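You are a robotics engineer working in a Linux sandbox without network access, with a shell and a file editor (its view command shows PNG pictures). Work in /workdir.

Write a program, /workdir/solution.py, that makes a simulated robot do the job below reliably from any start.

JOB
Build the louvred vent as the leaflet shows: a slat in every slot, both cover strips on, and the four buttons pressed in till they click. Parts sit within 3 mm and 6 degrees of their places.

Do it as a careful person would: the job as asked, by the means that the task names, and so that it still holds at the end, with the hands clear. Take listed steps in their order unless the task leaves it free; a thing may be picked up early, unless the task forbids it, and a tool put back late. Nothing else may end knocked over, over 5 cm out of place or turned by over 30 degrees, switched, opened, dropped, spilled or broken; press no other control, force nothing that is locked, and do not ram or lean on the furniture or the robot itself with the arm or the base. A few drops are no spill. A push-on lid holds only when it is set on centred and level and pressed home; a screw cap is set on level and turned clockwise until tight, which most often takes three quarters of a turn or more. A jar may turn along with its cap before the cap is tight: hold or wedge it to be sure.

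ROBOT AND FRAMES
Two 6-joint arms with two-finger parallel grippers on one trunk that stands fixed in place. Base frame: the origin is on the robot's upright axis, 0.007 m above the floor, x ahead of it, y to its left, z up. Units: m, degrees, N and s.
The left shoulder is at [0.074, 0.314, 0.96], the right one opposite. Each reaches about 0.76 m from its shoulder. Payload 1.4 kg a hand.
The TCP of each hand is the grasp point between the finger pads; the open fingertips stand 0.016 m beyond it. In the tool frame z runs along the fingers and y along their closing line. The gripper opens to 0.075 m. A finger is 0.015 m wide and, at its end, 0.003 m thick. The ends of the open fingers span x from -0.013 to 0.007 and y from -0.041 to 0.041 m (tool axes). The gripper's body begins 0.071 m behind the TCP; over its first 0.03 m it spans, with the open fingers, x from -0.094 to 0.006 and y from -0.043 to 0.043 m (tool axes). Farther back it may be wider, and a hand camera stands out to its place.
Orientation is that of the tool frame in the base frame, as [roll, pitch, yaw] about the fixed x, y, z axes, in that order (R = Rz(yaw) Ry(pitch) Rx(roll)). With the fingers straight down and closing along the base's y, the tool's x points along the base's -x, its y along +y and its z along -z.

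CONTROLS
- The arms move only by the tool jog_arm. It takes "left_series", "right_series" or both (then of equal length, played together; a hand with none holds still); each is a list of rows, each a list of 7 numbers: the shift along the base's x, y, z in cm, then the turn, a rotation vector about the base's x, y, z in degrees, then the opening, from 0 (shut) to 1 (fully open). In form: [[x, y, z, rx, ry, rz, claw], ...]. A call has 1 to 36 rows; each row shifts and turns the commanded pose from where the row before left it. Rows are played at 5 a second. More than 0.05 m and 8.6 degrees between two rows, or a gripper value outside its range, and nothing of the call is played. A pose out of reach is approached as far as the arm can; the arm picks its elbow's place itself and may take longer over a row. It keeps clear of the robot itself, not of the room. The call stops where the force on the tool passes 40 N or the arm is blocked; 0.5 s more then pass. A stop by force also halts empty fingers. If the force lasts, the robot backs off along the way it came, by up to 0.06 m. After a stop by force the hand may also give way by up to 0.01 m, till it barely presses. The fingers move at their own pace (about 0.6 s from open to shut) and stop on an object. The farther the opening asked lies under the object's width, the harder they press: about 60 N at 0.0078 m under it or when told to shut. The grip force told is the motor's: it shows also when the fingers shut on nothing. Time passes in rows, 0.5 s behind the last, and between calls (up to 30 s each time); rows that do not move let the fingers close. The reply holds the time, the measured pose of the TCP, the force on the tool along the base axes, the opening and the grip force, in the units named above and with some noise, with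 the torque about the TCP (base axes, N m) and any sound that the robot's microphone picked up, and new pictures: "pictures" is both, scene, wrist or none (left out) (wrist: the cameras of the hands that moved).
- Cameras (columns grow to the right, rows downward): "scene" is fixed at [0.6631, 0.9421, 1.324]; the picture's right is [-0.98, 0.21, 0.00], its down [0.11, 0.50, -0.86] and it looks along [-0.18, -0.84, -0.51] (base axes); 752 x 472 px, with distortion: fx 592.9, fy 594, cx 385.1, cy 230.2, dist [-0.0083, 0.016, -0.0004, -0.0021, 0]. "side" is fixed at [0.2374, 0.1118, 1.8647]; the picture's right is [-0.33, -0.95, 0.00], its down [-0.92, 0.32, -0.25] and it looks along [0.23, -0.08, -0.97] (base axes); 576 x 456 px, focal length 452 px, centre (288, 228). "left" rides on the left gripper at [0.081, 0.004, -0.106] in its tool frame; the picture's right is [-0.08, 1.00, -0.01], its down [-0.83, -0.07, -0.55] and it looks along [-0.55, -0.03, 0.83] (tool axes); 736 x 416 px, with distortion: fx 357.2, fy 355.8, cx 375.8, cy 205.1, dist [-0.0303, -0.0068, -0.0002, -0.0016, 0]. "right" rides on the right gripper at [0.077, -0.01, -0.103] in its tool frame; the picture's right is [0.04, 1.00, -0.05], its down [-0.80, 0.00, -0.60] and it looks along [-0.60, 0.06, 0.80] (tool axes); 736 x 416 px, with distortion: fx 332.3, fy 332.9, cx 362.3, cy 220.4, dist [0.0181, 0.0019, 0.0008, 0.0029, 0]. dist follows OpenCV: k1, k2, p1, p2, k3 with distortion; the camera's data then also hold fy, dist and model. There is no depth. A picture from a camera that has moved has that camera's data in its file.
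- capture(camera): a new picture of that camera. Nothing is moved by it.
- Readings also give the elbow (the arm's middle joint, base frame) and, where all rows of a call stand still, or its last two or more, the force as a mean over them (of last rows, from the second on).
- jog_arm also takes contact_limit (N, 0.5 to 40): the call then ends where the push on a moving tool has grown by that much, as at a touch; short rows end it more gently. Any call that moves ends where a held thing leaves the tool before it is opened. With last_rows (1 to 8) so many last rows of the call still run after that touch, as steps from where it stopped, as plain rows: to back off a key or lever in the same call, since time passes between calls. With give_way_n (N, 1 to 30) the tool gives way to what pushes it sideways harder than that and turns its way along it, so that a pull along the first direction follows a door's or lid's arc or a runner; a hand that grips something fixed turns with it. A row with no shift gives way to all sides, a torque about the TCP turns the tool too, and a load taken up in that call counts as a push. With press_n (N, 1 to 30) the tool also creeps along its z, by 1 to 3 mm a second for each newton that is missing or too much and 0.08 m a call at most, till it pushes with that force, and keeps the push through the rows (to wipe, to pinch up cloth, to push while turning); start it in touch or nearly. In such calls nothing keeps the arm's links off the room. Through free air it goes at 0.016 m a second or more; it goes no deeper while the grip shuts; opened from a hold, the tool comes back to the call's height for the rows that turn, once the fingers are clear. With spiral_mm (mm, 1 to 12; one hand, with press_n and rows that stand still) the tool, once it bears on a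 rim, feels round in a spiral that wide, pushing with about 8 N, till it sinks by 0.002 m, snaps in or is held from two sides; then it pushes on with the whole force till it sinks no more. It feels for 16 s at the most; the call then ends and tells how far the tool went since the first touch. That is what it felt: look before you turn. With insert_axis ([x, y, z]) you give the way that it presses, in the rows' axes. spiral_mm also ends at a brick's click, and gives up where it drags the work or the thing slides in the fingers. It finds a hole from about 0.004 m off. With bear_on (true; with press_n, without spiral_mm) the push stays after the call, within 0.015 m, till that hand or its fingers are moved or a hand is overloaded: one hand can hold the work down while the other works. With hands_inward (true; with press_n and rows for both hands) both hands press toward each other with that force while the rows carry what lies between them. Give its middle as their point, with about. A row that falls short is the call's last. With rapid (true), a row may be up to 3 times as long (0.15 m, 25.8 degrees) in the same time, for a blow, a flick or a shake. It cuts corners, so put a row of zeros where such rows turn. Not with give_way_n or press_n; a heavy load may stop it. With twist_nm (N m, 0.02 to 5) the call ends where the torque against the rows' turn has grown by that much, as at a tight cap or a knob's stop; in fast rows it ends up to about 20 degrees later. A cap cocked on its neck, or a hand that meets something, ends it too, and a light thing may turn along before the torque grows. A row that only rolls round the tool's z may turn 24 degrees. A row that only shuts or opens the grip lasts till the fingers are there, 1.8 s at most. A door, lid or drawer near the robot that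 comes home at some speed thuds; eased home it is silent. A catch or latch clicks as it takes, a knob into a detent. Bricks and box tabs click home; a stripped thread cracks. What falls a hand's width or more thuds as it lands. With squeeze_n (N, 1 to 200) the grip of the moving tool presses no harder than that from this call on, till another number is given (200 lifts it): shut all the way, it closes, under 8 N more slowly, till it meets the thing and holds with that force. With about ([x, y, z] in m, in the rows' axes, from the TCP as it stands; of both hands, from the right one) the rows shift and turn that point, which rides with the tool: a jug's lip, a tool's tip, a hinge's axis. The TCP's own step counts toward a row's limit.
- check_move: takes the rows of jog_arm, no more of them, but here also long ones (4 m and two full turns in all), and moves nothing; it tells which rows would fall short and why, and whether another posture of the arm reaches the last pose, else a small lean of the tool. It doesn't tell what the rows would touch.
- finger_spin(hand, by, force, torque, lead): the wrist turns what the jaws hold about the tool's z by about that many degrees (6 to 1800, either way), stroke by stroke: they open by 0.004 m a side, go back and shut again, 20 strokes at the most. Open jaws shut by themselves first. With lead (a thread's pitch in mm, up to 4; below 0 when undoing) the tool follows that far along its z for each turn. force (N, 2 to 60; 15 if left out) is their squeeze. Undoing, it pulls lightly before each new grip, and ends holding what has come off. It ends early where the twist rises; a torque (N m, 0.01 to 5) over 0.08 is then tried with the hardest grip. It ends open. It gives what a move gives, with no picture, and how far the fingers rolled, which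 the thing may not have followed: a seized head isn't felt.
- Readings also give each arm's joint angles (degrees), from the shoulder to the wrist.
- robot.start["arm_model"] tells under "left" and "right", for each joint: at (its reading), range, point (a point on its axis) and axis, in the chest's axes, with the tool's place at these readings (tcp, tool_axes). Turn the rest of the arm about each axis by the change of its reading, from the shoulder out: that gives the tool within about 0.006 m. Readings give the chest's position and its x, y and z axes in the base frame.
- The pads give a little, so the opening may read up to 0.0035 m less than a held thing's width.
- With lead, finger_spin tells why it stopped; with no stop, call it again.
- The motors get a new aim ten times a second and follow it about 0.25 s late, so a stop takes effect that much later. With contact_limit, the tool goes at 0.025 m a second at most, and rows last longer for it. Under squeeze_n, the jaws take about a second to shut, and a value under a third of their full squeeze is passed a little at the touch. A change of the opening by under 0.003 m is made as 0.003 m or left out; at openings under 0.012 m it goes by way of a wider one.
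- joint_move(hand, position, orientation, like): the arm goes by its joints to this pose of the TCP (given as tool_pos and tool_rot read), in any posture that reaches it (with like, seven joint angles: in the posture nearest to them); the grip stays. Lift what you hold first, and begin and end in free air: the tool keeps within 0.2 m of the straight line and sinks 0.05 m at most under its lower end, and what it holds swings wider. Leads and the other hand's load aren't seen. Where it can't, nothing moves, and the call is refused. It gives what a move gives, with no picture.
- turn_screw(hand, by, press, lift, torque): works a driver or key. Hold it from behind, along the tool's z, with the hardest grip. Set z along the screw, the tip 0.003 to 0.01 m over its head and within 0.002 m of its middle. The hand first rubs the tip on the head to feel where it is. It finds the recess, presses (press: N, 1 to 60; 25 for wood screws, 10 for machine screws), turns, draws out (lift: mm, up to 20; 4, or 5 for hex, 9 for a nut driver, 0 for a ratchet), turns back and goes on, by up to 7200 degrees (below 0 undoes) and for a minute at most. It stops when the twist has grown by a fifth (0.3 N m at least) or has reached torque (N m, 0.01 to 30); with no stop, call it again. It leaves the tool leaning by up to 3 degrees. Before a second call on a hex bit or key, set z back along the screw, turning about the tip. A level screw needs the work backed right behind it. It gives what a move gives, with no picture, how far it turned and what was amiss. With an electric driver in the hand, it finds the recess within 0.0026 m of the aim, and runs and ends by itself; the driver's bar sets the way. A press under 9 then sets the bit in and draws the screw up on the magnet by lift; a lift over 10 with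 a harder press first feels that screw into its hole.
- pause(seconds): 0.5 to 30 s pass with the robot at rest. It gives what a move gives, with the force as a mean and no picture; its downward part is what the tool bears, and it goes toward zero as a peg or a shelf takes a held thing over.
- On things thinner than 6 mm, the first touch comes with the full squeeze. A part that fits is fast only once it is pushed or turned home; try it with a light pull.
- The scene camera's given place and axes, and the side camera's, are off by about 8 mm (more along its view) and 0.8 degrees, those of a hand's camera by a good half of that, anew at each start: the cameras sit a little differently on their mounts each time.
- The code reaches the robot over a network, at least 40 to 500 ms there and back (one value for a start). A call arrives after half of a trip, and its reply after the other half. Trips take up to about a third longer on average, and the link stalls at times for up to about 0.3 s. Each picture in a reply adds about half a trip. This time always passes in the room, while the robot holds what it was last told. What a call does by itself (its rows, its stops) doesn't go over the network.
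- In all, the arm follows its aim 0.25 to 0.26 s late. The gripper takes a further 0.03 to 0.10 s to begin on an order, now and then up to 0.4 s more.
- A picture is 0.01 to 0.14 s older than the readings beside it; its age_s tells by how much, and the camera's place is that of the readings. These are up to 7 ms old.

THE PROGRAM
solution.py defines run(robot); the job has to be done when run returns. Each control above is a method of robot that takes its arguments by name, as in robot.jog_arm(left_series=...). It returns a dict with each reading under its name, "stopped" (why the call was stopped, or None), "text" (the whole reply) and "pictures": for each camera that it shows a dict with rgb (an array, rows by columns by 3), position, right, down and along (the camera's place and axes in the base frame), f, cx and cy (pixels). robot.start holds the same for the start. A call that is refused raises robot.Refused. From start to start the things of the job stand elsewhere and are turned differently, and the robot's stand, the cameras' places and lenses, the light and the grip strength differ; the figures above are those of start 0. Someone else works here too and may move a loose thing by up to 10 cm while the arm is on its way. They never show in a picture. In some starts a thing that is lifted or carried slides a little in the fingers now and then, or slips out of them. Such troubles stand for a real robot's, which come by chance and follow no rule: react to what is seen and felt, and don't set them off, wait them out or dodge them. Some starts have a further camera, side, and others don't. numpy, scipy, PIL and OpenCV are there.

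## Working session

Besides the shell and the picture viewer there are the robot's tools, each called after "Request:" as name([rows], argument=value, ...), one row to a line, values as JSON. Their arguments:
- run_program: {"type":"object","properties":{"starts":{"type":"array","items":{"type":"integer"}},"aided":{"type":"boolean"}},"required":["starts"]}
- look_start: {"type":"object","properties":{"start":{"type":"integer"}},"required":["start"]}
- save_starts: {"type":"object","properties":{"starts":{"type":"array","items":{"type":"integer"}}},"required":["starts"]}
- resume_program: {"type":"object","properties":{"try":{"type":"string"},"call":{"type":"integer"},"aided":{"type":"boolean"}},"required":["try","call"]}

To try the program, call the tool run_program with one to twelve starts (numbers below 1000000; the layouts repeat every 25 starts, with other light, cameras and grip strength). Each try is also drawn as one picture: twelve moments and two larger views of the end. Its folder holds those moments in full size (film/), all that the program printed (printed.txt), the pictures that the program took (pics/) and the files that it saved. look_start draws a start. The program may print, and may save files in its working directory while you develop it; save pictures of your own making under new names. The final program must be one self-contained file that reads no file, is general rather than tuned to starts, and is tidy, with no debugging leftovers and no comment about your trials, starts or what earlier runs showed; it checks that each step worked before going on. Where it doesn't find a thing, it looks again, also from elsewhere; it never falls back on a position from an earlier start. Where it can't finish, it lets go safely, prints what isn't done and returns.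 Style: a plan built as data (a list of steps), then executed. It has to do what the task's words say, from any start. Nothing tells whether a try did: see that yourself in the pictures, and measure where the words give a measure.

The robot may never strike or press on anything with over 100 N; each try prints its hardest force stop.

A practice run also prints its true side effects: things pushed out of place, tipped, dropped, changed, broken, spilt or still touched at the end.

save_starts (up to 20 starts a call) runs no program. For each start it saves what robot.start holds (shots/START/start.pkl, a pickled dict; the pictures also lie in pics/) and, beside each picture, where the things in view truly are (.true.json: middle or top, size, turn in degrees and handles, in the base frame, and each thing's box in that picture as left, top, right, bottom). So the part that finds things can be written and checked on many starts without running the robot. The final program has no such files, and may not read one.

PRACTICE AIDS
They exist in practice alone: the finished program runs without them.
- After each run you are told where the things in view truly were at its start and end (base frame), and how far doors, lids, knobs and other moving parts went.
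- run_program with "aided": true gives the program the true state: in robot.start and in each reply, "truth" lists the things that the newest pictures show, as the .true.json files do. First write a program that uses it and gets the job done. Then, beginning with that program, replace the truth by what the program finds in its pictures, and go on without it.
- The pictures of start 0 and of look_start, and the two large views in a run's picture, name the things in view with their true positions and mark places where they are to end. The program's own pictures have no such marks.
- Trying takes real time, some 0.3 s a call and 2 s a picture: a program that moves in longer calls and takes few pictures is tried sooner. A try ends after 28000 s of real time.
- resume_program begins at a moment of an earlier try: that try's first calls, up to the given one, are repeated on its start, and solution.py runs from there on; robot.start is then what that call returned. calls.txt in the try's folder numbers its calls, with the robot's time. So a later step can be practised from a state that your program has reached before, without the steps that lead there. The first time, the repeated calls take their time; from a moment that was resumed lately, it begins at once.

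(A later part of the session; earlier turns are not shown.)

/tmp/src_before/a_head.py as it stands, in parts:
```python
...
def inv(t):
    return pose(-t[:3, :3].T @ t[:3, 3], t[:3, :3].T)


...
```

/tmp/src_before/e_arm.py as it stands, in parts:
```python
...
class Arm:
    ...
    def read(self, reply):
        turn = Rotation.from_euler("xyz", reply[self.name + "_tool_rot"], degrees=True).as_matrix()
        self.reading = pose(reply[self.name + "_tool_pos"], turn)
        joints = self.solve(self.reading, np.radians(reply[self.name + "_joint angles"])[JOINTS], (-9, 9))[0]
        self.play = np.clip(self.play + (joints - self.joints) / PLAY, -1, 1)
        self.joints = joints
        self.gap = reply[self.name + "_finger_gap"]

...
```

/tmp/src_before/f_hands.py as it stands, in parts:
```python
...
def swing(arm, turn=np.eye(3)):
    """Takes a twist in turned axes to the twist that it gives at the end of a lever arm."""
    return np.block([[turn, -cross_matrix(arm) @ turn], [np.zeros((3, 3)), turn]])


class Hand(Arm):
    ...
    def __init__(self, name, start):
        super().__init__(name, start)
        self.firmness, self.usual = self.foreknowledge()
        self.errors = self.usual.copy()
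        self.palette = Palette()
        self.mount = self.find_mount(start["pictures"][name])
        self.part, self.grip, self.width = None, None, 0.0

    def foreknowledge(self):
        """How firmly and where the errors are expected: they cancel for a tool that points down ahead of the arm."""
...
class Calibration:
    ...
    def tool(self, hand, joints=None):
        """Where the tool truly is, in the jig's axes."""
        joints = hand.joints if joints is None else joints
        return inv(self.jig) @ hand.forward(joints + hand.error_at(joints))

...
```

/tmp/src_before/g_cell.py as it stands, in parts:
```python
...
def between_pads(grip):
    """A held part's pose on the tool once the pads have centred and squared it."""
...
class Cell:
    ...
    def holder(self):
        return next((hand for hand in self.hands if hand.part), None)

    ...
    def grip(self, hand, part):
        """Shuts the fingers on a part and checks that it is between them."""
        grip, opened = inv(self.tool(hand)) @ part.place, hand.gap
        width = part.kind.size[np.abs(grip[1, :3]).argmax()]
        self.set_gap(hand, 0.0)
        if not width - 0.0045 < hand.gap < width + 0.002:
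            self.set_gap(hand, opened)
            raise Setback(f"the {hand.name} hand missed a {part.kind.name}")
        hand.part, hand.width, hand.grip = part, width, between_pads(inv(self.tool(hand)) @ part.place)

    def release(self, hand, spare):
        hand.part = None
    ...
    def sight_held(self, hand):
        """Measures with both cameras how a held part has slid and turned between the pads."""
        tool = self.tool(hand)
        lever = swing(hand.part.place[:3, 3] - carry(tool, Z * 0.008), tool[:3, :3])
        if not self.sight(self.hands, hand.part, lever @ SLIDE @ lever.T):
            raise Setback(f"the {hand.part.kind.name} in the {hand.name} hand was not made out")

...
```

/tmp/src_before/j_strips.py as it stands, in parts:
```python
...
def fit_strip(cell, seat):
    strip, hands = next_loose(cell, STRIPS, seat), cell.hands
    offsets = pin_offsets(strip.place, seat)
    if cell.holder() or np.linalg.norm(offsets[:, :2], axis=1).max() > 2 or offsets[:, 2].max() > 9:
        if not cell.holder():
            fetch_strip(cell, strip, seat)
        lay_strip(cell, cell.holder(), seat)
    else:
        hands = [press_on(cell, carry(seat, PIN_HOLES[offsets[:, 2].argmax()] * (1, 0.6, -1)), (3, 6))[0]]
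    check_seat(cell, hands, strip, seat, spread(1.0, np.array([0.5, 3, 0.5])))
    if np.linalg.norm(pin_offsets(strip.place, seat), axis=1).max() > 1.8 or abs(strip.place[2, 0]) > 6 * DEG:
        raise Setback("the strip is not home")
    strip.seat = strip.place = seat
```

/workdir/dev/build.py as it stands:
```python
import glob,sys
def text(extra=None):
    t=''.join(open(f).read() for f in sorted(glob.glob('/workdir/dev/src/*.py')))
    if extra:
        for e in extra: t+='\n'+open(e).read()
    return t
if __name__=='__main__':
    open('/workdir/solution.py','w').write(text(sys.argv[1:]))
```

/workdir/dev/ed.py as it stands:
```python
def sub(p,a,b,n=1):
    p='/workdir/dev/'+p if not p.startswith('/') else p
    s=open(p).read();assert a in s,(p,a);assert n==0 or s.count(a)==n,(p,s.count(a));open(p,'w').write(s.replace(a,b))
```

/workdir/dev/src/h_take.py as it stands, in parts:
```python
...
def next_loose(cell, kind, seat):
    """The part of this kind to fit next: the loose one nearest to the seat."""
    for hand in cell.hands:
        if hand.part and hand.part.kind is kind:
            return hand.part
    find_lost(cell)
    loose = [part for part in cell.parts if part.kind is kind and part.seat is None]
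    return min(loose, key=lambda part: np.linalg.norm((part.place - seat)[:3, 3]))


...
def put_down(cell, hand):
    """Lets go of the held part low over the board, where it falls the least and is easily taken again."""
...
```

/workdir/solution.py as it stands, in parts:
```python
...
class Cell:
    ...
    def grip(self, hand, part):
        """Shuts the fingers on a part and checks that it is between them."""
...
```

```bash
cd /workdir && cat dev/hook.py dev/res.sh dev/log.sh dev/near.py dev/zoom.py dev/lib.py dev/t_all.py dev/ed.py; du -sh runs; df -h . | tail -1
```

```text
# ======== DEV HOOK ========
import pickle,os,sys,time,traceback,copy
np.set_printoptions(suppress=True,linewidth=200,precision=2)
def show(t): return np.r_[t[:3]*1000,t[3:]/DEG].round(2)
DEV=dict(n=0,calls=0,t=0,truth=None,log=open('dev.txt','w'))
def dlog(*a): print('[%d %.0fs]'%(DEV['calls'],DEV['t']),*a,file=DEV['log'],flush=True)
def draw(view,bodies,scale=1.0,gamma=.75):
    im=cv2.resize((255*np.clip(view.image/230,0,1)**gamma).astype('u1'),None,fx=scale,fy=scale,interpolation=cv2.INTER_CUBIC)
    e=Edges(view,bodies,3)
    if e.count:
        w=e.compare(bodies,1.0)[0]
        for p,x,o in zip(e.pixels,w,e.owner):
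            cv2.circle(im,tuple(np.rint(((p+.5)*scale-.5)*8).astype(int)),6,((0,255,0) if o<2 else (0,255,255)) if x>.4 else (255,0,255),-1,cv2.LINE_AA,3)
    return im
class Spy:
    def __init__(s,r): s.r=r;s.start=r.start;s.Refused=r.Refused
    def __getattr__(s,k):
        f=getattr(s.r,k)
        def g(**a):
            try: r=f(**a)
            except s.Refused as e: dlog('REFUSED',k,e);raise
            DEV['calls']+=1;DEV['t']=r.get('time_s',DEV['t'])
            if r.get('truth'): DEV['truth']=r['truth']
            extra=[l for l in r['text'].split('\n') if not l.startswith(('left_','right_','chest','time','left joints','right joints','truth'))]
            if extra and k!='capture': dlog(k,extra)
            return r
        return g
def seat_index(p): return None if p.seat is None else [i for i,x in enumerate(p.kind.seats) if x is p.seat][0]
def state_of(cell):
    return dict(hands=[{k:(cell.parts.index(v) if k=='part' and v else v.__dict__ if k=='palette' else v) for k,v in h.__dict__.items()} for h in cell.hands],
      cal={k:v for k,v in cell.calibration.__dict__.items() if k not in('hands','sightings')},
      sight=[(cell.hands.index(s[0]),)+s[1:] for s in cell.calibration.sightings],
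      parts=[{k:(seat_index(p) if k=='seat' else v) for k,v in p.__dict__.items() if k not in('shape','kind')} for p in cell.parts],
      fixtures=[b.place for b in cell.fixtures],
      rest={k:v for k,v in cell.__dict__.items() if k not in('robot','hands','left','right','calibration','fixtures','parts')},calls=DEV['calls'])
def restore(cell,s):
    s=copy.deepcopy(s)
    for h,d in zip(cell.hands,s['hands']):
        pal=d.get('palette');h.__dict__.update({k:v for k,v in d.items() if k!='palette'});h.palette.__dict__.update(pal or {});h.part=None if d['part'] is None else cell.parts[d['part']]
    cell.calibration.__dict__.update(s['cal']);cell.calibration.sightings=[(cell.hands[x[0]],)+x[1:] for x in s['sight']]
    for p,d in zip(cell.parts,s['parts']): p.__dict__.update(d);p.seat=None if d.get('seat') is None else p.kind.seats[d['seat']];p.goal=next((x for x in p.kind.seats if np.array_equal(x,p.goal)),p.goal)
    for b,pl in zip(cell.fixtures,s.get('fixtures',[])): b.place=pl
    cell.__dict__.update(s['rest'])
_measure=None
_view,_learn,_sight=Cell.view,Cell.learn,Cell.sight
def view_(self,hand):
    DEV['state']=pickle.dumps(state_of(self));return _view(self,hand)
def sight_(self,hands,part,doubt,*guesses):
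    DEV['sight']=(part,part.place,doubt,guesses)
    try: return _sight(self,hands,part,doubt,*guesses)
    finally: DEV['sight']=None
def learn_(self,fit):
    os.makedirs('o',exist_ok=True);views=fit.views
    part,b,doubt,guesses=DEV.get('sight') or (None,None,None,())
    DEV['n']+=1;n=DEV['n']
    if SAVE: pickle.dump(dict(state=pickle.loads(DEV['state']),views=[dict(hand=v.hand.name,picture=dict(v.picture,rgb=cv2.imencode('.png',v.picture['rgb'])[1])) for v in views],doubts={self.parts.index(part):doubt} if part else {},guesses=guesses),open('o/%03d.pkl'%n,'wb'))
    for v,c0 in zip(views,fit.priors):
        c,s=fit.support(None,v);dlog(' look',n,v.hand.name,c,round(s,2),show(offset(v.place,c0)))
        cv2.imwrite('o/%03d%s.jpg'%(n,v.hand.name[0]),draw(v,fit.bodies)[...,::-1],[1,88])
    if part and part in fit.free: dlog('   ',part.kind.name,[(fit.support(part,v)[0],round(float(fit.support(part,v)[1]),2)) for v in views],'moved',show(offset(inv(b)@part.place,np.eye(4))),'sd',show(np.sqrt(np.diag(fit.uncertainty(part))))[:3])
    if part and part.kind is STRIPS and abs(part.place[1,3])<.03: dlog('    pins',pin_offsets(part.place,STRIP_PLACES[int(part.place[0,3]<0)]).ravel().round(1),'tilt',round(np.degrees(np.arcsin(abs(part.place[2,0]))),1))
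    _learn(self,fit);compare_truth(self)
Cell.view,Cell.learn,Cell.sight=view_,learn_,sight_
def true_jig(tr):
    sl=[t for t in tr if 'slat' in t['name']];bt=[t for t in tr if 'button' in t['name']]
    if len(sl)<7 or len(bt)<4: return None
    a=np.mean([t['centre'] for t in sl],0);b=np.mean([t['centre'] for t in bt],0)
    yaw=np.arctan2(-(a-b)[0],(a-b)[1])-np.arctan2(-10,630.5)
    return pose(a-rot(Z*yaw)@[0,.2782,.0268],rot(Z*yaw))
def compare_truth(cell):
    tr=DEV['truth'];DEV['truth']=None
    if not tr: return
    if DEV.get('J') is None: DEV['J']=true_jig(cell.robot.start.get('truth') or [])
    if DEV['J'] is None and not any(p.seat is not None for p in cell.parts): DEV['J']=true_jig(tr)
    if DEV['J'] is None: return
    J=inv(DEV['J']);told=DEV.setdefault('told',set())
    for t in tr:
        kind=[k for k in('slat','strip','button') if k in t['name']]
        if 'frame' in t['name']: c=carry(J,t['centre'])-[0,0,.0245];d=[np.linalg.norm(c)*3];kind=['frame']
        elif not kind: continue
        else: c=carry(J,t['centre']);d=[np.linalg.norm(carry(p.place,[0,0,-.0035 if kind[0]=='button' else 0])-c) for p in cell.parts if p.kind.name==kind[0] and p.known]
        key=(kind[0],*t['centre'])
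        if d and min(d)>.006 and key not in told: told.add(key);dlog('    TRUTH',kind[0],(c*1000).round(),'yaw',t.get('yaw'),'tilt',t.get('tilt'),'off',round(min(d)*1000))
_vinit=View.__init__
def vinit(self,picture,*a,**k): _vinit(self,picture,*a,**k);self.picture=picture
View.__init__=vinit
_lead=Cell.lead
def lead(self,hand,*stages,**k):
    q0=hand.joints;r=_lead(self,hand,*stages,**k);g=stages[-1][0] if isinstance(stages[-1],tuple) else stages[-1]
    pickle.dump(dict(h=hand.name,by=sys._getframe(1).f_code.co_name,q0=q0,q=hand.joints,aim=hand.aim,goal=self.joints_for(hand,g,hand.joints),n=len(stages),part=hand.part and hand.part.kind.name,t=DEV['t']),open('leads.pkl','ab'))
    dlog(' lead',hand.name[0],sys._getframe(1).f_code.co_name,'err',show(offset(self.tool(hand),g)).round(1),'gap',round(hand.gap*1000,1));return r
Cell.lead=lead
_grip=Cell.grip
def grip_(self,hand,part,*a,**k):
    r=_grip(self,hand,part,*a,**k);dlog(' grip',hand.name,r,round(hand.gap*1000,1));return r
Cell.grip=grip_
_recognise=recognise
def recognise(cell,part,views):
    _recognise(cell,part,views);dlog(' recognise',part.kind.name,len(views),'views to',DEV['n'],part.known,(part.place[:3,3]*1000).round(),(rotvec(part.place[:3,:3])/DEG).round())
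_take=take
def take(cell,hand,part,*a,**k):
    _take(cell,hand,part,*a,**k);i=cell.parts.index(part);ch=DEV.get('chaos') or {}
    if ch.get(i): ch[i]-=1;dlog('CHAOS drop',part.kind.name);hand.claw=1.;cell.send(hand,hand.still(2));cell.set_gap(hand,0.)
SAVE=True
def run(robot):
    cfg=eval(open('/workdir/dev/cfg.txt').read());robot=Spy(robot);DEV['chaos']=cfg.get('chaos');plan=list(PLAN);t0=time.process_time()
    if 'arm_model' not in robot.start or cfg.get('resume'):
        now=robot.start;robot.start=pickle.load(open(cfg['resume']+'/start.pkl','rb'))
        cell=Cell(robot);s=pickle.load(open(cfg['resume']+'/'+cfg.get('ck','cp%d'%cfg['step'])+'.pkl','rb'));restore(cell,s);DEV['calls']=s['calls']
        cell.take_in(now);first=cfg['step']
    else: cell=Cell(robot);first=0
    pickle.dump(robot.start,open('start.pkl','wb'))
    if cfg.get('extra'): exec(open('/workdir/dev/'+cfg['extra']).read(),globals());plan=list(PLAN)
    def wrap(i,step):
        def f(cell,*a):
            if not os.path.exists('cp%d.pkl'%i): pickle.dump(state_of(cell),open('cp%d.pkl'%i,'wb'))
            DEV['k']=DEV.get('k',0)+1;pickle.dump(state_of(cell),open('ck%d.pkl'%DEV['k'],'wb'))
            dlog('STEP',i,step.name,'ck',DEV['k'])
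            try: return step.action(cell,*a)
            except Exception as e: dlog('TROUBLE',repr(e));raise
        return step._replace(action=f)
    plan=[wrap(i,x) for i,x in enumerate(plan)]
    plan=[x for i,x in enumerate(plan) if i<cfg.get('until',99) and (i>=first or x.seat is not None and not cfg.get('skip'))]
    try: left=carry_out(cell,plan[:-1])+carry_out(cell,plan[-1:]) if plan[-1].name=='clear the hands' else carry_out(cell,plan);print('LEFT',[x.name for x in left]);dlog('LEFT',[x.name for x in left])
    finally:
        pickle.dump(state_of(cell),open('cp_end.pkl','wb'));dlog('END cpu',time.process_time()-t0)
#!/bin/bash
# res.sh run step [extra cfg] : sets cfg for resume at a step, prints the call number
cd /workdir; echo "dict(resume='/workdir/runs/$1',step=$2,$3)" > dev/cfg.txt; python3 dev/build.py dev/hook.py; grep -m1 "STEP $2 " runs/$1/dev.txt
#!/bin/bash
# log.sh run from to : part of dev.txt
sed -n "/$2/,/${3:-END}/p" /workdir/runs/$1/dev.txt | grep -v "${4:-zzzz}" | sed 's/  */ /g; s/\[ /[/g; s/ \]/]/g' | cut -c1-150
# python3 dev/stat.py 'glob' : near-miss summary per run
import re,glob,sys,numpy as np
for f in sorted(glob.glob('/workdir/runs/'+sys.argv[1]+'/dev.txt'),key=lambda f:(f.split('_start')[0],int(re.findall(r'start(\d+)',f)[0]))):
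    t=open(f).read();notes=[]
    for blk in t.split('STEP ')[1:]:
        name=' '.join(blk.split('\n')[0].split()[1:-2]);n=None
        sights=[]
        for l in blk.split('\n'):
            m=re.search(r'look (\d+) (\w+) (\d+) ([\d.]+)',l)
            if m:
                n=m[1]
                if float(m[4])<.56: notes.append(f'{name}: view {n}{m[2][0]} {m[3]} {m[4]}')
            m=re.search(r'(slat|strip|button) (\[\(.*\)\]) moved \[(.*?)\]',l)
            if m:
                s=np.array(eval(m[2]));sh=s[:,0]@s[:,1]/max(1,s[:,0].sum());mv=np.array(m[3].split(),float);sights.append(n)
                if sh<.62 or np.abs(mv[:3]).max()>3.5 or np.abs(mv[3:]).max()>3: notes.append(f'{name}: look {n} share {sh:.2f}/{s[:,0].sum():.0f} moved {mv.round().astype(int).tolist()}')
            if 'TROUBLE' in l or 'REFUSED' in l or 'out of reach' in l or 'heard' in l and 'snap' not in l or 'CHAOS' in l: notes.append(name+': '+l[:130])
        usual={'slat':5,'cover':4,'button':3}.get(name.split()[0],0)*(2 if name=='button 1' else 1)
        if len(sights)>usual: notes.append(f'{name}: {len(sights)} sights')
    print(f.split('/')[3],re.findall(r'LEFT.*',t),'; '.join(notes))
# python3 dev/zoom.py half scale run n [run n ...] : crops round the sighted part (replayed), raw + overlay
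import sys;A=sys.argv[1:];__name__='x'
exec(open('/workdir/dev/t_sight.py').read())
h,sc=int(A[0]),float(A[1]);ims=[]
for run,n in zip(A[2::2],A[3::2]):
    r=replay(run,int(n));f=r['fit'];r['part'].place=r['place'];print(run,n,r['sup'],show(offset(r['place'],r['before'])))
    for v in f.views:
        c=np.clip(v.project(r['place'][:3,3]),h,v.size-h);a,b=((c-h)*sc).astype(int),((c+h)*sc).astype(int)
        ims+=[draw(v,f.bodies,sc,False,d)[a[1]:b[1],a[0]:b[0]] for d in (False,True)]
mont(ims,'/tmp/m.png',4,1)
import sys,pickle,glob,json,time,os
sys.path.insert(0,'/workdir/dev')
import build
open('/tmp/sol_%d.py'%os.getpid(),'w').write(build.text())
exec(compile(build.text(),'/tmp/sol_%d.py'%os.getpid(),'exec'))
from mont import mont
from PIL import Image
np.set_printoptions(suppress=True,linewidth=200,precision=2)
def tool_of(r,h): return pose(r[h+'_tool_pos'],Rotation.from_euler('xyz',r[h+'_tool_rot'],degrees=True).as_matrix())
def show(t): return np.r_[t[:3]*1000,t[3:]/DEG].round(2)
def draw(view,bodies,scale=1.5,screens=True,dots=True,gamma=.75):
    im=cv2.resize((255*np.clip(view.image/230,0,1)**gamma).astype('u1'),None,fx=scale,fy=scale,interpolation=cv2.INTER_CUBIC)
    if screens and view.screens:
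        g=np.stack(np.meshgrid(np.arange(0,view.size[0],5),np.arange(0,view.size[1],5)),-1).reshape(-1,2)
        m=view.trace([],view.rays(g))[1]
        for p in g[m==ROBOT]: im[int(p[1]*scale),int(p[0]*scale)]=(0,200,255)
    e=Edges(view,bodies,3)
    if e.count and dots:
        w=e.compare(bodies,1.0)[0]
        for p,x in zip(e.pixels,w):
            cv2.circle(im,tuple(np.rint(((p+.5)*scale-.5)*8).astype(int)),7,(0,255,0) if x>.4 else (255,0,255),-1,cv2.LINE_AA,3)
    return im
def things_of(st):
    tr=[t for f in sorted(glob.glob(f'/workdir/shots/{st}/pics/*.true.json')) for t in json.load(open(f))['things']]
    return list({(t['name'],tuple(t['centre'])):t for t in tr}.values())
def jig_from(tr):
    sl=[t for t in tr if 'slat' in t['name']];bt=[t for t in tr if 'button' in t['name']]
    if len(sl)<7 or len(bt)<4: return None
    a=np.mean([t['centre'] for t in sl],0);b=np.mean([t['centre'] for t in bt],0)
    yaw=np.arctan2(-(a-b)[0],(a-b)[1])-np.arctan2(-10,630.5)
    return pose(a-rot(Z*yaw)@[0,.2782,.0268],rot(Z*yaw))
_h=open('/workdir/dev/hook.py').read()
import copy
exec(_h[_h.index('def seat_index'):_h.index('_measure=')])
class FakeRobot:
    class Refused(Exception): pass
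    def __init__(s,start): s.start=start
_cells={};_casts={};ND=(.1,0,.03)
def cell_at(run,name):
    """cell restored from a checkpoint ('cp8') or a look ('o/013'); returns cell, views, doubts"""
    if run not in _cells: _cells[run]=Cell(FakeRobot(pickle.load(open(f'/workdir/runs/{run}/start.pkl','rb'))))
    cell=_cells[run];d=pickle.load(open(f'/workdir/runs/{run}/{name}.pkl','rb'))
    s=d.get('state',d)
    if 'casts' not in s['hands'][0]['palette'] and run not in _casts:
        _casts[run]=None;c={'left':[],'right':[]}
        for n in range(1,13):
            _,v,_=cell_at(run,'o/%03d'%n);p=Palette();p.learn(v[0],cell.bodies());c[v[0].hand.name]+=p.casts
        _casts[run]=c
    restore(cell,s);views=[]
    for h in cell.hands:
        if _casts.get(run): h.palette.casts=list(_casts[run][h.name]);h.palette.doubt[NOTHING]=ND
    for v in d.get('views',[]):
        if v['picture']['rgb'].ndim<3: v['picture']['rgb']=cv2.imdecode(v['picture']['rgb'],1)
        cell.robot.capture=lambda camera:dict(pictures={camera:v['picture']})
        views.append(cell.view(getattr(cell,v['hand'])))
    return cell,views,{cell.parts[i]:c for i,c in d.get('doubts',{}).items()}
def records(path):
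    f=open(path,'rb');out=[]
    while True:
        try: out.append(pickle.load(f))
        except EOFError: return out
def upgrade(run,name):
    """old-format state (runs <= 018): rebuild the calibration from /tmp/wide_*.pkl"""
    cell=Cell(FakeRobot(pickle.load(open(f'/workdir/runs/{run}/start.pkl','rb'))));d=pickle.load(open(f'/workdir/runs/{run}/{name}.pkl','rb'));s=d.get('state',d)
    for o in pickle.load(open(f'/tmp/wide_{run}.pkl','rb')):
        if o['s']>.57: h=getattr(cell,o['h']);h.joints,h.play=o['q'],o['play'];cell.calibration.add(h,o['seen'],o['cov'])
    for h,x in zip(cell.hands,s['hands']): x['errors']=h.errors;x['told']=h.forward(x['aim']);x['adrift']=True
    s['cal']={k:v for k,v in cell.calibration.__dict__.items() if k not in('hands','sightings')};s['sight']=[(cell.hands.index(x[0]),)+x[1:] for x in cell.calibration.sightings]
    pickle.dump(d,open(f'/workdir/runs/{run}/{name}.pkl','wb'))
# python3 dev/t_all.py out every phase runs... : replays sights, stores results
import sys;A=sys.argv[1:];__name__='x'
exec(open('/workdir/dev/t_sight.py').read())
if os.environ.get('PATCH'): exec(os.environ['PATCH'])
res={};k=0
for run in A[3:]:
    for f in sorted(glob.glob(f'/workdir/runs/{run}/o/*.pkl')):
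        d=pickle.load(open(f,'rb'))
        if not d['doubts']: continue
        k+=1
        if k%(int(A[1]) if list(d['doubts'])[0]<7 else 1)!=0: continue
        r=replay(run,int(f[-7:-4]));s=np.array(r['sup'])
        what=r['part'].kind.name+' '+(('air' if r['place'][2,3]>.13 else 'held') if r['held'] else 'seat' if r['guesses'] else 'pick')
        res[run,int(f[-7:-4])]=dict(what=what,ok=r['ok'],share=s[:,0]@s[:,1]/max(1,s[:,0].sum()),place=r['place'],before=r['before'],moved=r['part'].kind.apart(r['place'],r['before']))
pickle.dump(res,open(A[0],'wb'))
for w in sorted({r['what'] for r in res.values()}):
    x=[(r['share'],r['moved']*1000,k) for k,r in res.items() if r['what']==w]
    print('%-12s'%w,len(x),'share',np.percentile([a[0] for a in x],(0,10,50)),min(x)[2],'moved',np.percentile([a[1] for a in x],(50,90,100)),max(x,key=lambda a:a[1])[2])
def sub(p,a,b,n=1):
    p='/workdir/dev/'+p if not p.startswith('/') else p
    s=open(p).read();assert a in s,(p,a);assert n==0 or s.count(a)==n,(p,s.count(a));open(p,'w').write(s.replace(a,b))
3.8G	runs
/dev/vda        252G  5.5G   76G   7% /
```

```bash
cd /workdir && cat dev/t_sight.py; python3 dev/zoom.py 45 3.4 024_start12 20 022_start12 66 022_start15 66
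```

```text
# replay sights offline: python3 dev/t_sight.py run [n...]
exec(open('/workdir/dev/lib.py').read())
def replay(run,n,twist=None,doubt=None):
    cell,_,doubts=cell_at(run,'o/%03d'%n)
    if not doubts: return
    d=pickle.load(open(f'/workdir/runs/{run}/o/%03d.pkl'%n,'rb'));pics={v['hand']:dict(v['picture'],rgb=cv2.imdecode(v['picture']['rgb'],1)) for v in d['views']}
    cell.robot.capture=lambda camera:dict(pictures={camera:pics[camera]})
    (part,dd),=doubts.items();h=[h for h in cell.hands if h.part is part]
    if h: t=cell.tool(h[0]);lv=swing(part.place[:3,3]-carry(t,Z*.008),t[:3,:3]);dd=lv@SLIDE@lv.T
    if twist is not None: part.place=twist(cell,part,h)
    b=part.place;box={}
    cell.learn=lambda fit:box.update(fit=fit,place=part.place,sup=[(fit.support(part,v)[0],round(float(fit.support(part,v)[1]),2)) for v in fit.views])
    t=time.time();ok=cell.sight([getattr(cell,x) for x in pics],part,dd if doubt is None else doubt,*d['guesses']);del cell.learn
    return dict(cell=cell,part=part,ok=ok,held=bool(h),before=b,t=time.time()-t,guesses=d['guesses'],**box)
if __name__=='__main__':
    run=sys.argv[1]
    for n in [int(x) for x in sys.argv[2:]] or [int(f[-7:-4]) for f in sorted(glob.glob(f'/workdir/runs/{run}/o/*.pkl'))]:
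        r=replay(run,n)
        if r: print(n,r['part'].kind.name,'held' if r['held'] else 'seat' if r['guesses'] else 'pick',r['ok'],r['sup'],show(offset(inv(r['before'])@r['place'],np.eye(4))).round(1),'%.1fs'%r['t'])
024_start12 20 [(13, 0.63), (32, 0.63)] [0.1  0.13 0.25 0.18 0.17 0.  ]
022_start12 66 [(12, 0.62), (34, 0.75)] [ 0.18 -0.33  0.6  -0.17 -0.25 -0.01]
022_start15 66 [(14, 0.65), (35, 0.79)] [-0.72  0.34  0.08  0.68 -0.41  0.  ]
```

View /tmp/m.png

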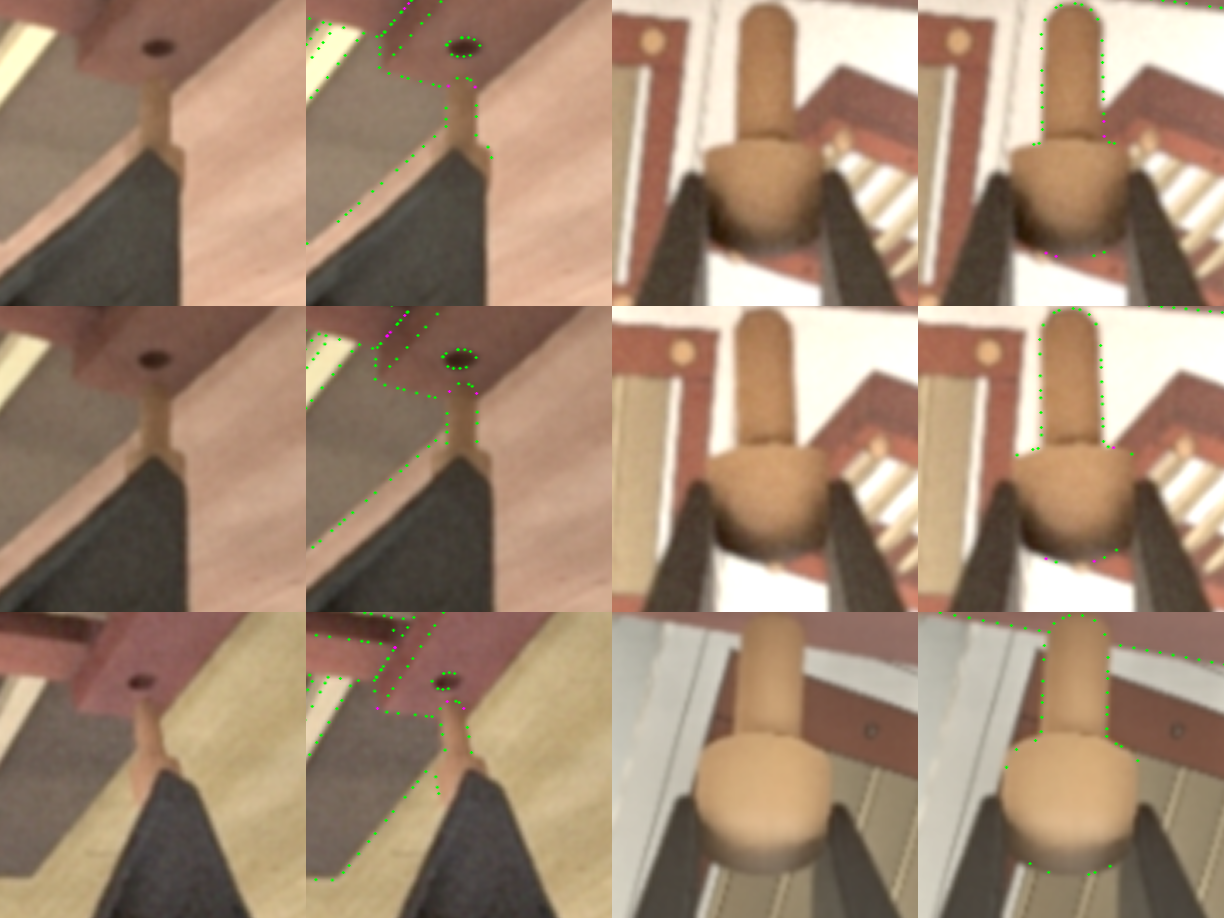

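```bash
cd /workdir && cat > /tmp/e7.py <<'EOF'
exec(open('/workdir/dev/ed.py').read())
sub('src/g_cell.py','''        tool = self.tool(hand)
        lever = swing(''','''        tool = self.tool(hand)
        hand.part.place = tool @ between_pads(hand.grip)
        lever = swing(''')
sub('src/g_cell.py','''between_pads(inv(self.tool(hand)) @ part.place)
''','''between_pads(inv(self.tool(hand)) @ part.place)
        hand.failures = 0
''')
sub('src/f_hands.py','''        self.part, self.grip, self.width = None, None, 0.0
''','''        self.part, self.grip, self.width = None, None, 0.0
        self.failures = 0     # with the present grip
''')
sub('src/h_take.py','''    """The part of this kind to fit next: the loose one nearest to the seat."""
    for hand in cell.hands:
        if hand.part and hand.part.kind is kind:
            return hand.part
''','''    """The part to fit next: the one in hand, unless its grip has failed too often, else the nearest loose one."""
    hand = cell.holder()
    if hand:
        hand.failures += 1
        if hand.part.kind is kind and hand.failures < 3:
            return hand.part
        put_down(cell, hand)
''')
sub('t_sight.py',"if h: t=cell.tool(h[0]);","if h: t=cell.tool(h[0]);part.place=t@between_pads(h[0].grip);")
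EOF
python3 /tmp/e7.py; echo "dict()" > dev/cfg.txt; python3 dev/build.py dev/hook.py; cat dev/dry.py; (python3 dev/dry.py 0 3 > /tmp/dry_a.txt 2>&1 &) ; python3 dev/t_sight.py 024_start12 20 21 22 23 24 25 26 27 28 29 30 31; python3 dev/t_sight.py 022_start12 $(seq 16 26) $(seq 52 60)
```

```text
# kinematic dry run: python3 dev/dry.py first last
exec(open('/workdir/dev/lib.py').read())
class Bot(FakeRobot): pass
_mounts={}
class Dry(Cell):
    def __init__(s,st,seed=0,verbose=False):
        S=pickle.load(open(f'/workdir/shots/{st}/start.pkl','rb'));s.rng=rng=np.random.default_rng(seed*100+st)
        Hand.find_mount=lambda self,picture:inv(self.reading)@camera_pose(picture)
        Cell.__init__(s,Bot(S));tr=things_of(st);J=jig_from(tr);s.verbose=verbose
        s.calibration.jig=pose(rng.normal(0,.006,3))@J;s.calibration.sightings=[(h,) for h in s.hands]
        for h in s.hands: h.errors=rng.multivariate_normal(h.usual,np.linalg.inv(h.firmness));h.adrift=False
        s.truth={}
        for p,t in zip(s.parts[7:9],[t for t in tr if 'strip' in t['name']]):
            s.truth[p]=inv(J)@pose(t['centre'],rot(Z*(t['yaw']-90)*DEG));s.truth[p][2,3]=.0127
        s.time=0;s.worst=(1,'');s.notes=[]
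    def send(s,hand,rows):
        t=hand.forward(hand.last if hasattr(hand,'last') else hand.joints);q=hand.joints;by=sys._getframe(1).f_code.co_name
        s.time+=len(rows)*.2+.8
        for r in rows:
            assert np.linalg.norm(r[:3])<5 and np.linalg.norm(r[3:6])<8.6 and 0<=r[6]<=1,r
        if by=='travel':
            obst=s.obstacles(hand)
            for i,r in enumerate(rows):
                t=nudge(t,np.array(r[:6])*np.repeat([.01,DEG],3));q=hand.solve(t,q,(-9,9))[0]
                if i%2==0:
                    c=clearance(s.moving(hand,s.calibration.tool(hand,q)),obst)
                    if c<s.worst[0]: s.worst=(c,s.where+' '+sys._getframe(2).f_code.co_name)
        hand.last=hand.aim;hand.joints=getattr(s,'goal',None) if by=='lead' else hand.aim.copy()
        hand.reading=hand.forward(hand.joints)
        if not hand.part: hand.gap=hand.claw*FULL_GAP
        else: hand.part.place=s.tool(hand)@hand.grip
    def lead(s,hand,*stages,**k):
        q=hand.joints
        for g in stages:
            g=g[0] if isinstance(g,tuple) else g;q,miss=s.calibration.joints_for(hand,g,.5*DEG,q)
            if miss>5e-4: s.notes.append('%s %s miss %.1f'%(s.where,sys._getframe(1).f_code.co_name,miss*1000))
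        s.goal=q;Cell.lead(s,hand,*stages,**k)
        if isinstance(stages[-1],tuple) and stages[-1][1][2]<-7: s.clicks+=1
    def anchor(s,hand): pass
    def grip(s,hand,part):
        grip=inv(s.tool(hand))@part.place;hand.gap=hand.width=part.kind.size[np.abs(grip[1,:3]).argmax()];hand.claw=0.
        hand.part,hand.grip=part,between_pads(nudge(grip,s.rng.normal(0,1,6)*[.0015,0,.0015,0,.02,0]));return True
    def look(s,hand): return type('V',(),{})()
    def sight(s,hands,part,doubt,*g): return True
def recognise(cell,part,views): part.place=cell.truth[part];part.known=True
def dry_run(cell,plan=None):
    def wrap(st):
        def f(cell,*a): cell.where=st.name;return st.action(cell,*a)
        return st._replace(action=f)
    return carry_out(cell,[wrap(x) for x in plan or PLAN])
_lay=laying
def laying(cell,hand,strip,grasp,seat,margin):
    r=_lay(cell,hand,strip,grasp,seat,margin)
    if r and hand.part and seat[0,3]>0: cell.tilt=(hand.name[0],r[0],round(grasp[1,3]*1000),round(np.degrees(np.arcsin(grasp[1,2]))))
    return r
if __name__=='__main__':
    for st in range(int(sys.argv[1]),int(sys.argv[2])+1):
        t0=time.time();c=Dry(st,int(sys.argv[3]) if len(sys.argv)>3 else 0);left=dry_run(c)
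        print(st,'LEFT' if left else 'ok',[x.name for x in left][:1],'sim %.0f cpu %.0f'%(c.time,time.time()-t0),'worst %.0f %s'%(c.worst[0]*1000,c.worst[1]),getattr(c,'tilt',None),c.notes[:3],flush=True)
20 button held True [(13, 0.63), (32, 0.63)] [0.1 0.1 0.2 0.2 0.1 0. ] 3.6s
21 button held True [(9, 0.71), (32, 0.68)] [-1.5 -0.   0.1  0.   1.2  0. ] 0.7s
22 button held True [(9, 0.67), (32, 0.62)] [-2.1  0.1 -0.  -0.   3.9  0. ] 3.6s
23 button held True [(13, 0.71), (36, 0.59)] [-1.7  0.1  1.2  0.  -0.2  0. ] 3.8s
24 button held True [(12, 0.7), (34, 0.61)] [-0.4  0.2  1.8  0.   4.1  0. ] 3.6s
25 button held True [(11, 0.62), (34, 0.58)] [-1.4 -0.   2.1 -0.   0.9  0. ] 4.0s
26 button held True [(9, 0.63), (31, 0.56)] [-0.7 -0.2  1.3 -0.1  3.4 -0. ] 4.7s
27 button held True [(11, 0.58), (35, 0.55)] [-0.5 -0.3  1.5 -0.1  3.3 -0. ] 3.9s
28 button held True [(9, 0.66), (32, 0.6)] [-0.7 -0.2  1.5 -0.1  3.3 -0. ] 4.0s
29 button held True [(11, 0.65), (34, 0.59)] [-0.9 -0.6  0.9 -0.2  0.6 -0. ] 4.5s
30 button held True [(10, 0.64), (34, 0.5)] [-1.3  0.   1.4 -0.   1.1  0. ] 4.2s
31 button held False [(8, 0.58), (35, 0.39)] [-0.8 -0.3  1.8 -0.   0.3 -0. ] 4.2s
16 slat pick True [(122, 0.79)] [-0.2 -0.1 -0.5  0.   0.1  0. ] 0.5s
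17 slat held True [(109, 0.79), (123, 0.76)] [-0.8 -0.4 -1.6  0.6  0.2 -0.2] 0.8s
18 slat held True [(86, 0.74), (100, 0.82)] [-0.4 -0.3  0.4  0.1 -0.4 -0.3] 0.8s
19 slat held True [(120, 0.81), (59, 0.82)] [-0.6  0.6 -0.2 -0.1 -0.3 -0.2] 0.8s
20 slat seat True [(50, 0.81), (126, 0.63)] [-0.1  0.1  0.1 -0.5  0.1 -0. ] 1.4s
21 slat pick True [(127, 0.78)] [ 0.2 -1.  -0.4 -2.  -0.2 -0.1] 0.7s
22 slat held True [(115, 0.78), (128, 0.82)] [-0.3 -0.5 -1.3  0.6  0.2 -0.2] 0.9s
23 slat held True [(93, 0.71), (102, 0.84)] [-0.1  0.1  0.4  0.  -0.2 -0.3] 0.9s
24 slat held True [(62, 0.56), (67, 0.83)] [-0.6  0.5  0.1 -0.1 -0.3 -0.2] 0.8s
25 slat seat True [(49, 0.86), (134, 0.61)] [-0.  -0.   0.1 -0.4  0.   0. ] 1.4s
26 slat pick True [(129, 0.79)] [ 0.1  0.  -0.3  0.3 -0.2  0. ] 0.5s
52 strip held True [(211, 0.76), (139, 0.75)] [ 0.2 -0.4  0.5  0.1 -0.2  0. ] 1.1s
53 strip held True [(209, 0.81), (152, 0.78)] [0.1 1.1 0.9 0.1 0.2 0. ] 1.1s
54 strip seat True [(266, 0.78), (144, 0.78)] [-0.6 -0.   0.6  0.  -0.5  0. ] 2.0s
55 strip pick True [(164, 0.85)] [ 0.2 -0.   0.1 -0.   0.   0.1] 0.6s
56 strip held True [(196, 0.81), (156, 0.74)] [-0.2 -0.3 -0.3  0.1 -0.2  0.1] 1.3s
57 strip held True [(198, 0.72), (157, 0.73)] [-0.6  0.5  0.7  0.3 -0.2  0.2] 1.3s
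58 strip seat True [(228, 0.7), (170, 0.67)] [ 0.2 -0.1  0.1  0.1 -0.9  0. ] 2.0s
59 button pick True [(30, 0.81)] [-0.2  0.  -0.2 -0.  -0.3  0. ] 0.2s
60 button held True [(12, 0.52), (31, 0.67)] [-0.4 -0.1 -0.5 -0.1  0.2 -0. ] 5.5s
```

```bash
cd /workdir && sleep 60; cat /tmp/dry_a.txt; python3 dev/build.py; grep -c DEV solution.py
```

```text
0 ok [] sim 699 cpu 42 worst 5 button 2 set_button ('l', 8, -96, 39) []
1 ok [] sim 686 cpu 39 worst 5 button 2 set_button ('r', 28, -38, 38) []
2 ok [] sim 663 cpu 29 worst 4 button 3 set_button ('r', 12, -39, 39) []
0
```

Request:
run_program(starts=[17,18])

```text
start 17: the program crashed; ended at 567 s after 248 calls; force stops 0; side effects: none; picture: runs/025_start17/film.png
truly, at the start (base frame, m): louvre slat middle [0.558, 0.414, 0.779], turned -89.0 degrees; louvre slat middle [0.558, 0.382, 0.779], turned 91.0 degrees; louvre slat middle [0.559, 0.35, 0.779], turned 91.0 degrees; louvre slat middle [0.559, 0.318, 0.779], turned 91.0 degrees; louvre slat middle [0.56, 0.286, 0.779], turned 91.0 degrees; louvre slat middle [0.56, 0.254, 0.779], turned 91.0 degrees; louvre slat middle [0.561, 0.222, 0.779], turned 91.0 degrees; cover strip middle [0.542, -0.179, 0.765], turned 173.0 degrees; cover strip middle [0.559, -0.244, 0.765], turned 168.0 degrees; beech button middle [0.484, -0.313, 0.772], turned -133.0 degrees; beech button middle [0.534, -0.312, 0.772], turned 103.0 degrees; beech button middle [0.584, -0.312, 0.772], turned -38.0 degrees; beech button middle [0.634, -0.311, 0.772], turned -146.0 degrees
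truly, at the end (base frame, m): louvre slat middle [0.563, 0.136, 0.774], turned 91.0 degrees; louvre slat middle [0.563, 0.104, 0.774], turned -89.0 degrees; louvre slat middle [0.564, 0.072, 0.774], turned -89.0 degrees; louvre slat middle [0.564, 0.04, 0.774], turned -89.0 degrees; louvre slat middle [0.565, 0.008, 0.774], turned -89.0 degrees; louvre slat middle [0.565, -0.024, 0.774], turned -89.0 degrees; louvre slat middle [0.565, -0.056, 0.774], turned -89.0 degrees; cover strip middle [0.542, -0.179, 0.765], turned 173.0 degrees; cover strip middle [0.559, -0.244, 0.765], turned 168.0 degrees; beech button middle [0.484, -0.313, 0.772], turned -133.0 degrees; beech button middle [0.534, -0.312, 0.772], turned 103.0 degrees; beech button middle [0.584, -0.312, 0.772], turned -38.0 degrees; beech button middle [0.634, -0.311, 0.772], turned -146.0 degrees; louvre frame middle [0.564, 0.04, 0.777], turned -89.0 degrees; louvre jig board middle [0.554, 0.04, 0.753], turned -89.0 degrees; green t-shirt middle [0.714, 0.042, 0.695], its own corners (two of the hem, then the upper outer ends) [[0.35, -0.212, 0.695], [0.343, 0.285, 0.695], [0.89, 0.407, 0.694], [0.902, -0.317, 0.694]], the middle of its top edge [1.027, 0.047, 0.695], 100% lying open
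slat 7: the slat is not home
Traceback (most recent call last):
  File "solution.py", line 2076, in run
    left = carry_out(cell, PLAN[:-1]) + carry_out(cell, PLAN[-1:])
           ~~~~~~~~~^^^^^^^^^^^^^^^^^
  File "solution.py", line 2068, in carry_out
    action(cell) if seat is None else action(cell, seat)
                                      ~~~~~~^^^^^^^^^^^^
  File "solution.py", line 1794, in fit_slat
    hands = [press_on(cell, ends[ends[:, 2].argmax()], (2, 5))[0]]
             ~~~~~~~~~~~~~~~~~~~~~~~~~~~~~~~~~~~~~~~~~~~~~~~~~^^^
TypeError: 'Hand' object is not subscriptable

start 18: the program ran to its end; ended at 876 s after 395 calls; force stops 0; side effects: none; picture: runs/025_start18/film.png
truly, at the start (base frame, m): louvre slat middle [0.53, 0.305, 0.787], turned 92.0 degrees; louvre slat middle [0.531, 0.273, 0.787], turned 92.0 degrees; louvre slat middle [0.532, 0.241, 0.787], turned 92.0 degrees; louvre slat middle [0.534, 0.209, 0.787], turned 92.0 degrees; louvre slat middle [0.535, 0.177, 0.787], turned 92.0 degrees; louvre slat middle [0.536, 0.145, 0.787], turned 92.0 degrees; louvre slat middle [0.538, 0.113, 0.787], turned 92.0 degrees; cover strip middle [0.541, -0.289, 0.773], turned -11.0 degrees; cover strip middle [0.519, -0.341, 0.773], turned 173.0 degrees; beech button middle [0.474, -0.424, 0.779], turned 69.0 degrees; beech button middle [0.524, -0.422, 0.779], turned 124.0 degrees; beech button middle [0.574, -0.42, 0.779], turned 138.0 degrees; beech button middle [0.624, -0.418, 0.779], turned -41.0 degrees
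truly, at the end (base frame, m): louvre slat middle [0.541, 0.027, 0.782], turned -88.0 degrees; louvre slat middle [0.542, -0.005, 0.782], turned -88.0 degrees; louvre slat middle [0.544, -0.037, 0.782], turned -88.0 degrees; louvre slat middle [0.545, -0.069, 0.782], turned -88.0 degrees; louvre slat middle [0.546, -0.101, 0.782], turned -88.0 degrees; louvre slat middle [0.547, -0.133, 0.782], turned -88.0 degrees; louvre slat middle [0.549, -0.165, 0.782], turned -88.0 degrees; cover strip middle [0.627, -0.066, 0.807], turned 92.0 degrees; cover strip middle [0.463, -0.072, 0.807], turned -88.0 degrees; beech button middle [0.458, 0.046, 0.808], turned 126.0 degrees; beech button middle [0.468, -0.19, 0.808], turned 156.0 degrees; beech button middle [0.632, -0.183, 0.808], turned 169.0 degrees; beech button middle [0.622, 0.052, 0.808], turned 10.0 degrees
The vent is built.
```

```bash
cd /workdir && cat > /tmp/e8.py <<'EOF'
exec(open('/workdir/dev/ed.py').read())
sub('src/i_slats.py','(2, 5))[0]]','(2, 5))]')
sub('src/j_strips.py','(3, 6))[0]]','(3, 6))]')
EOF
python3 /tmp/e8.py; python3 dev/build.py dev/hook.py; ls runs/025_start17/pics | tail -4; cd runs/025_start17/pics; python3 /workdir/dev/mont.py /tmp/m.png 1 1.5 $(ls *.png | tail -2)
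```

```text
276_right.json
276_right.png
280_left.json
280_left.png
```

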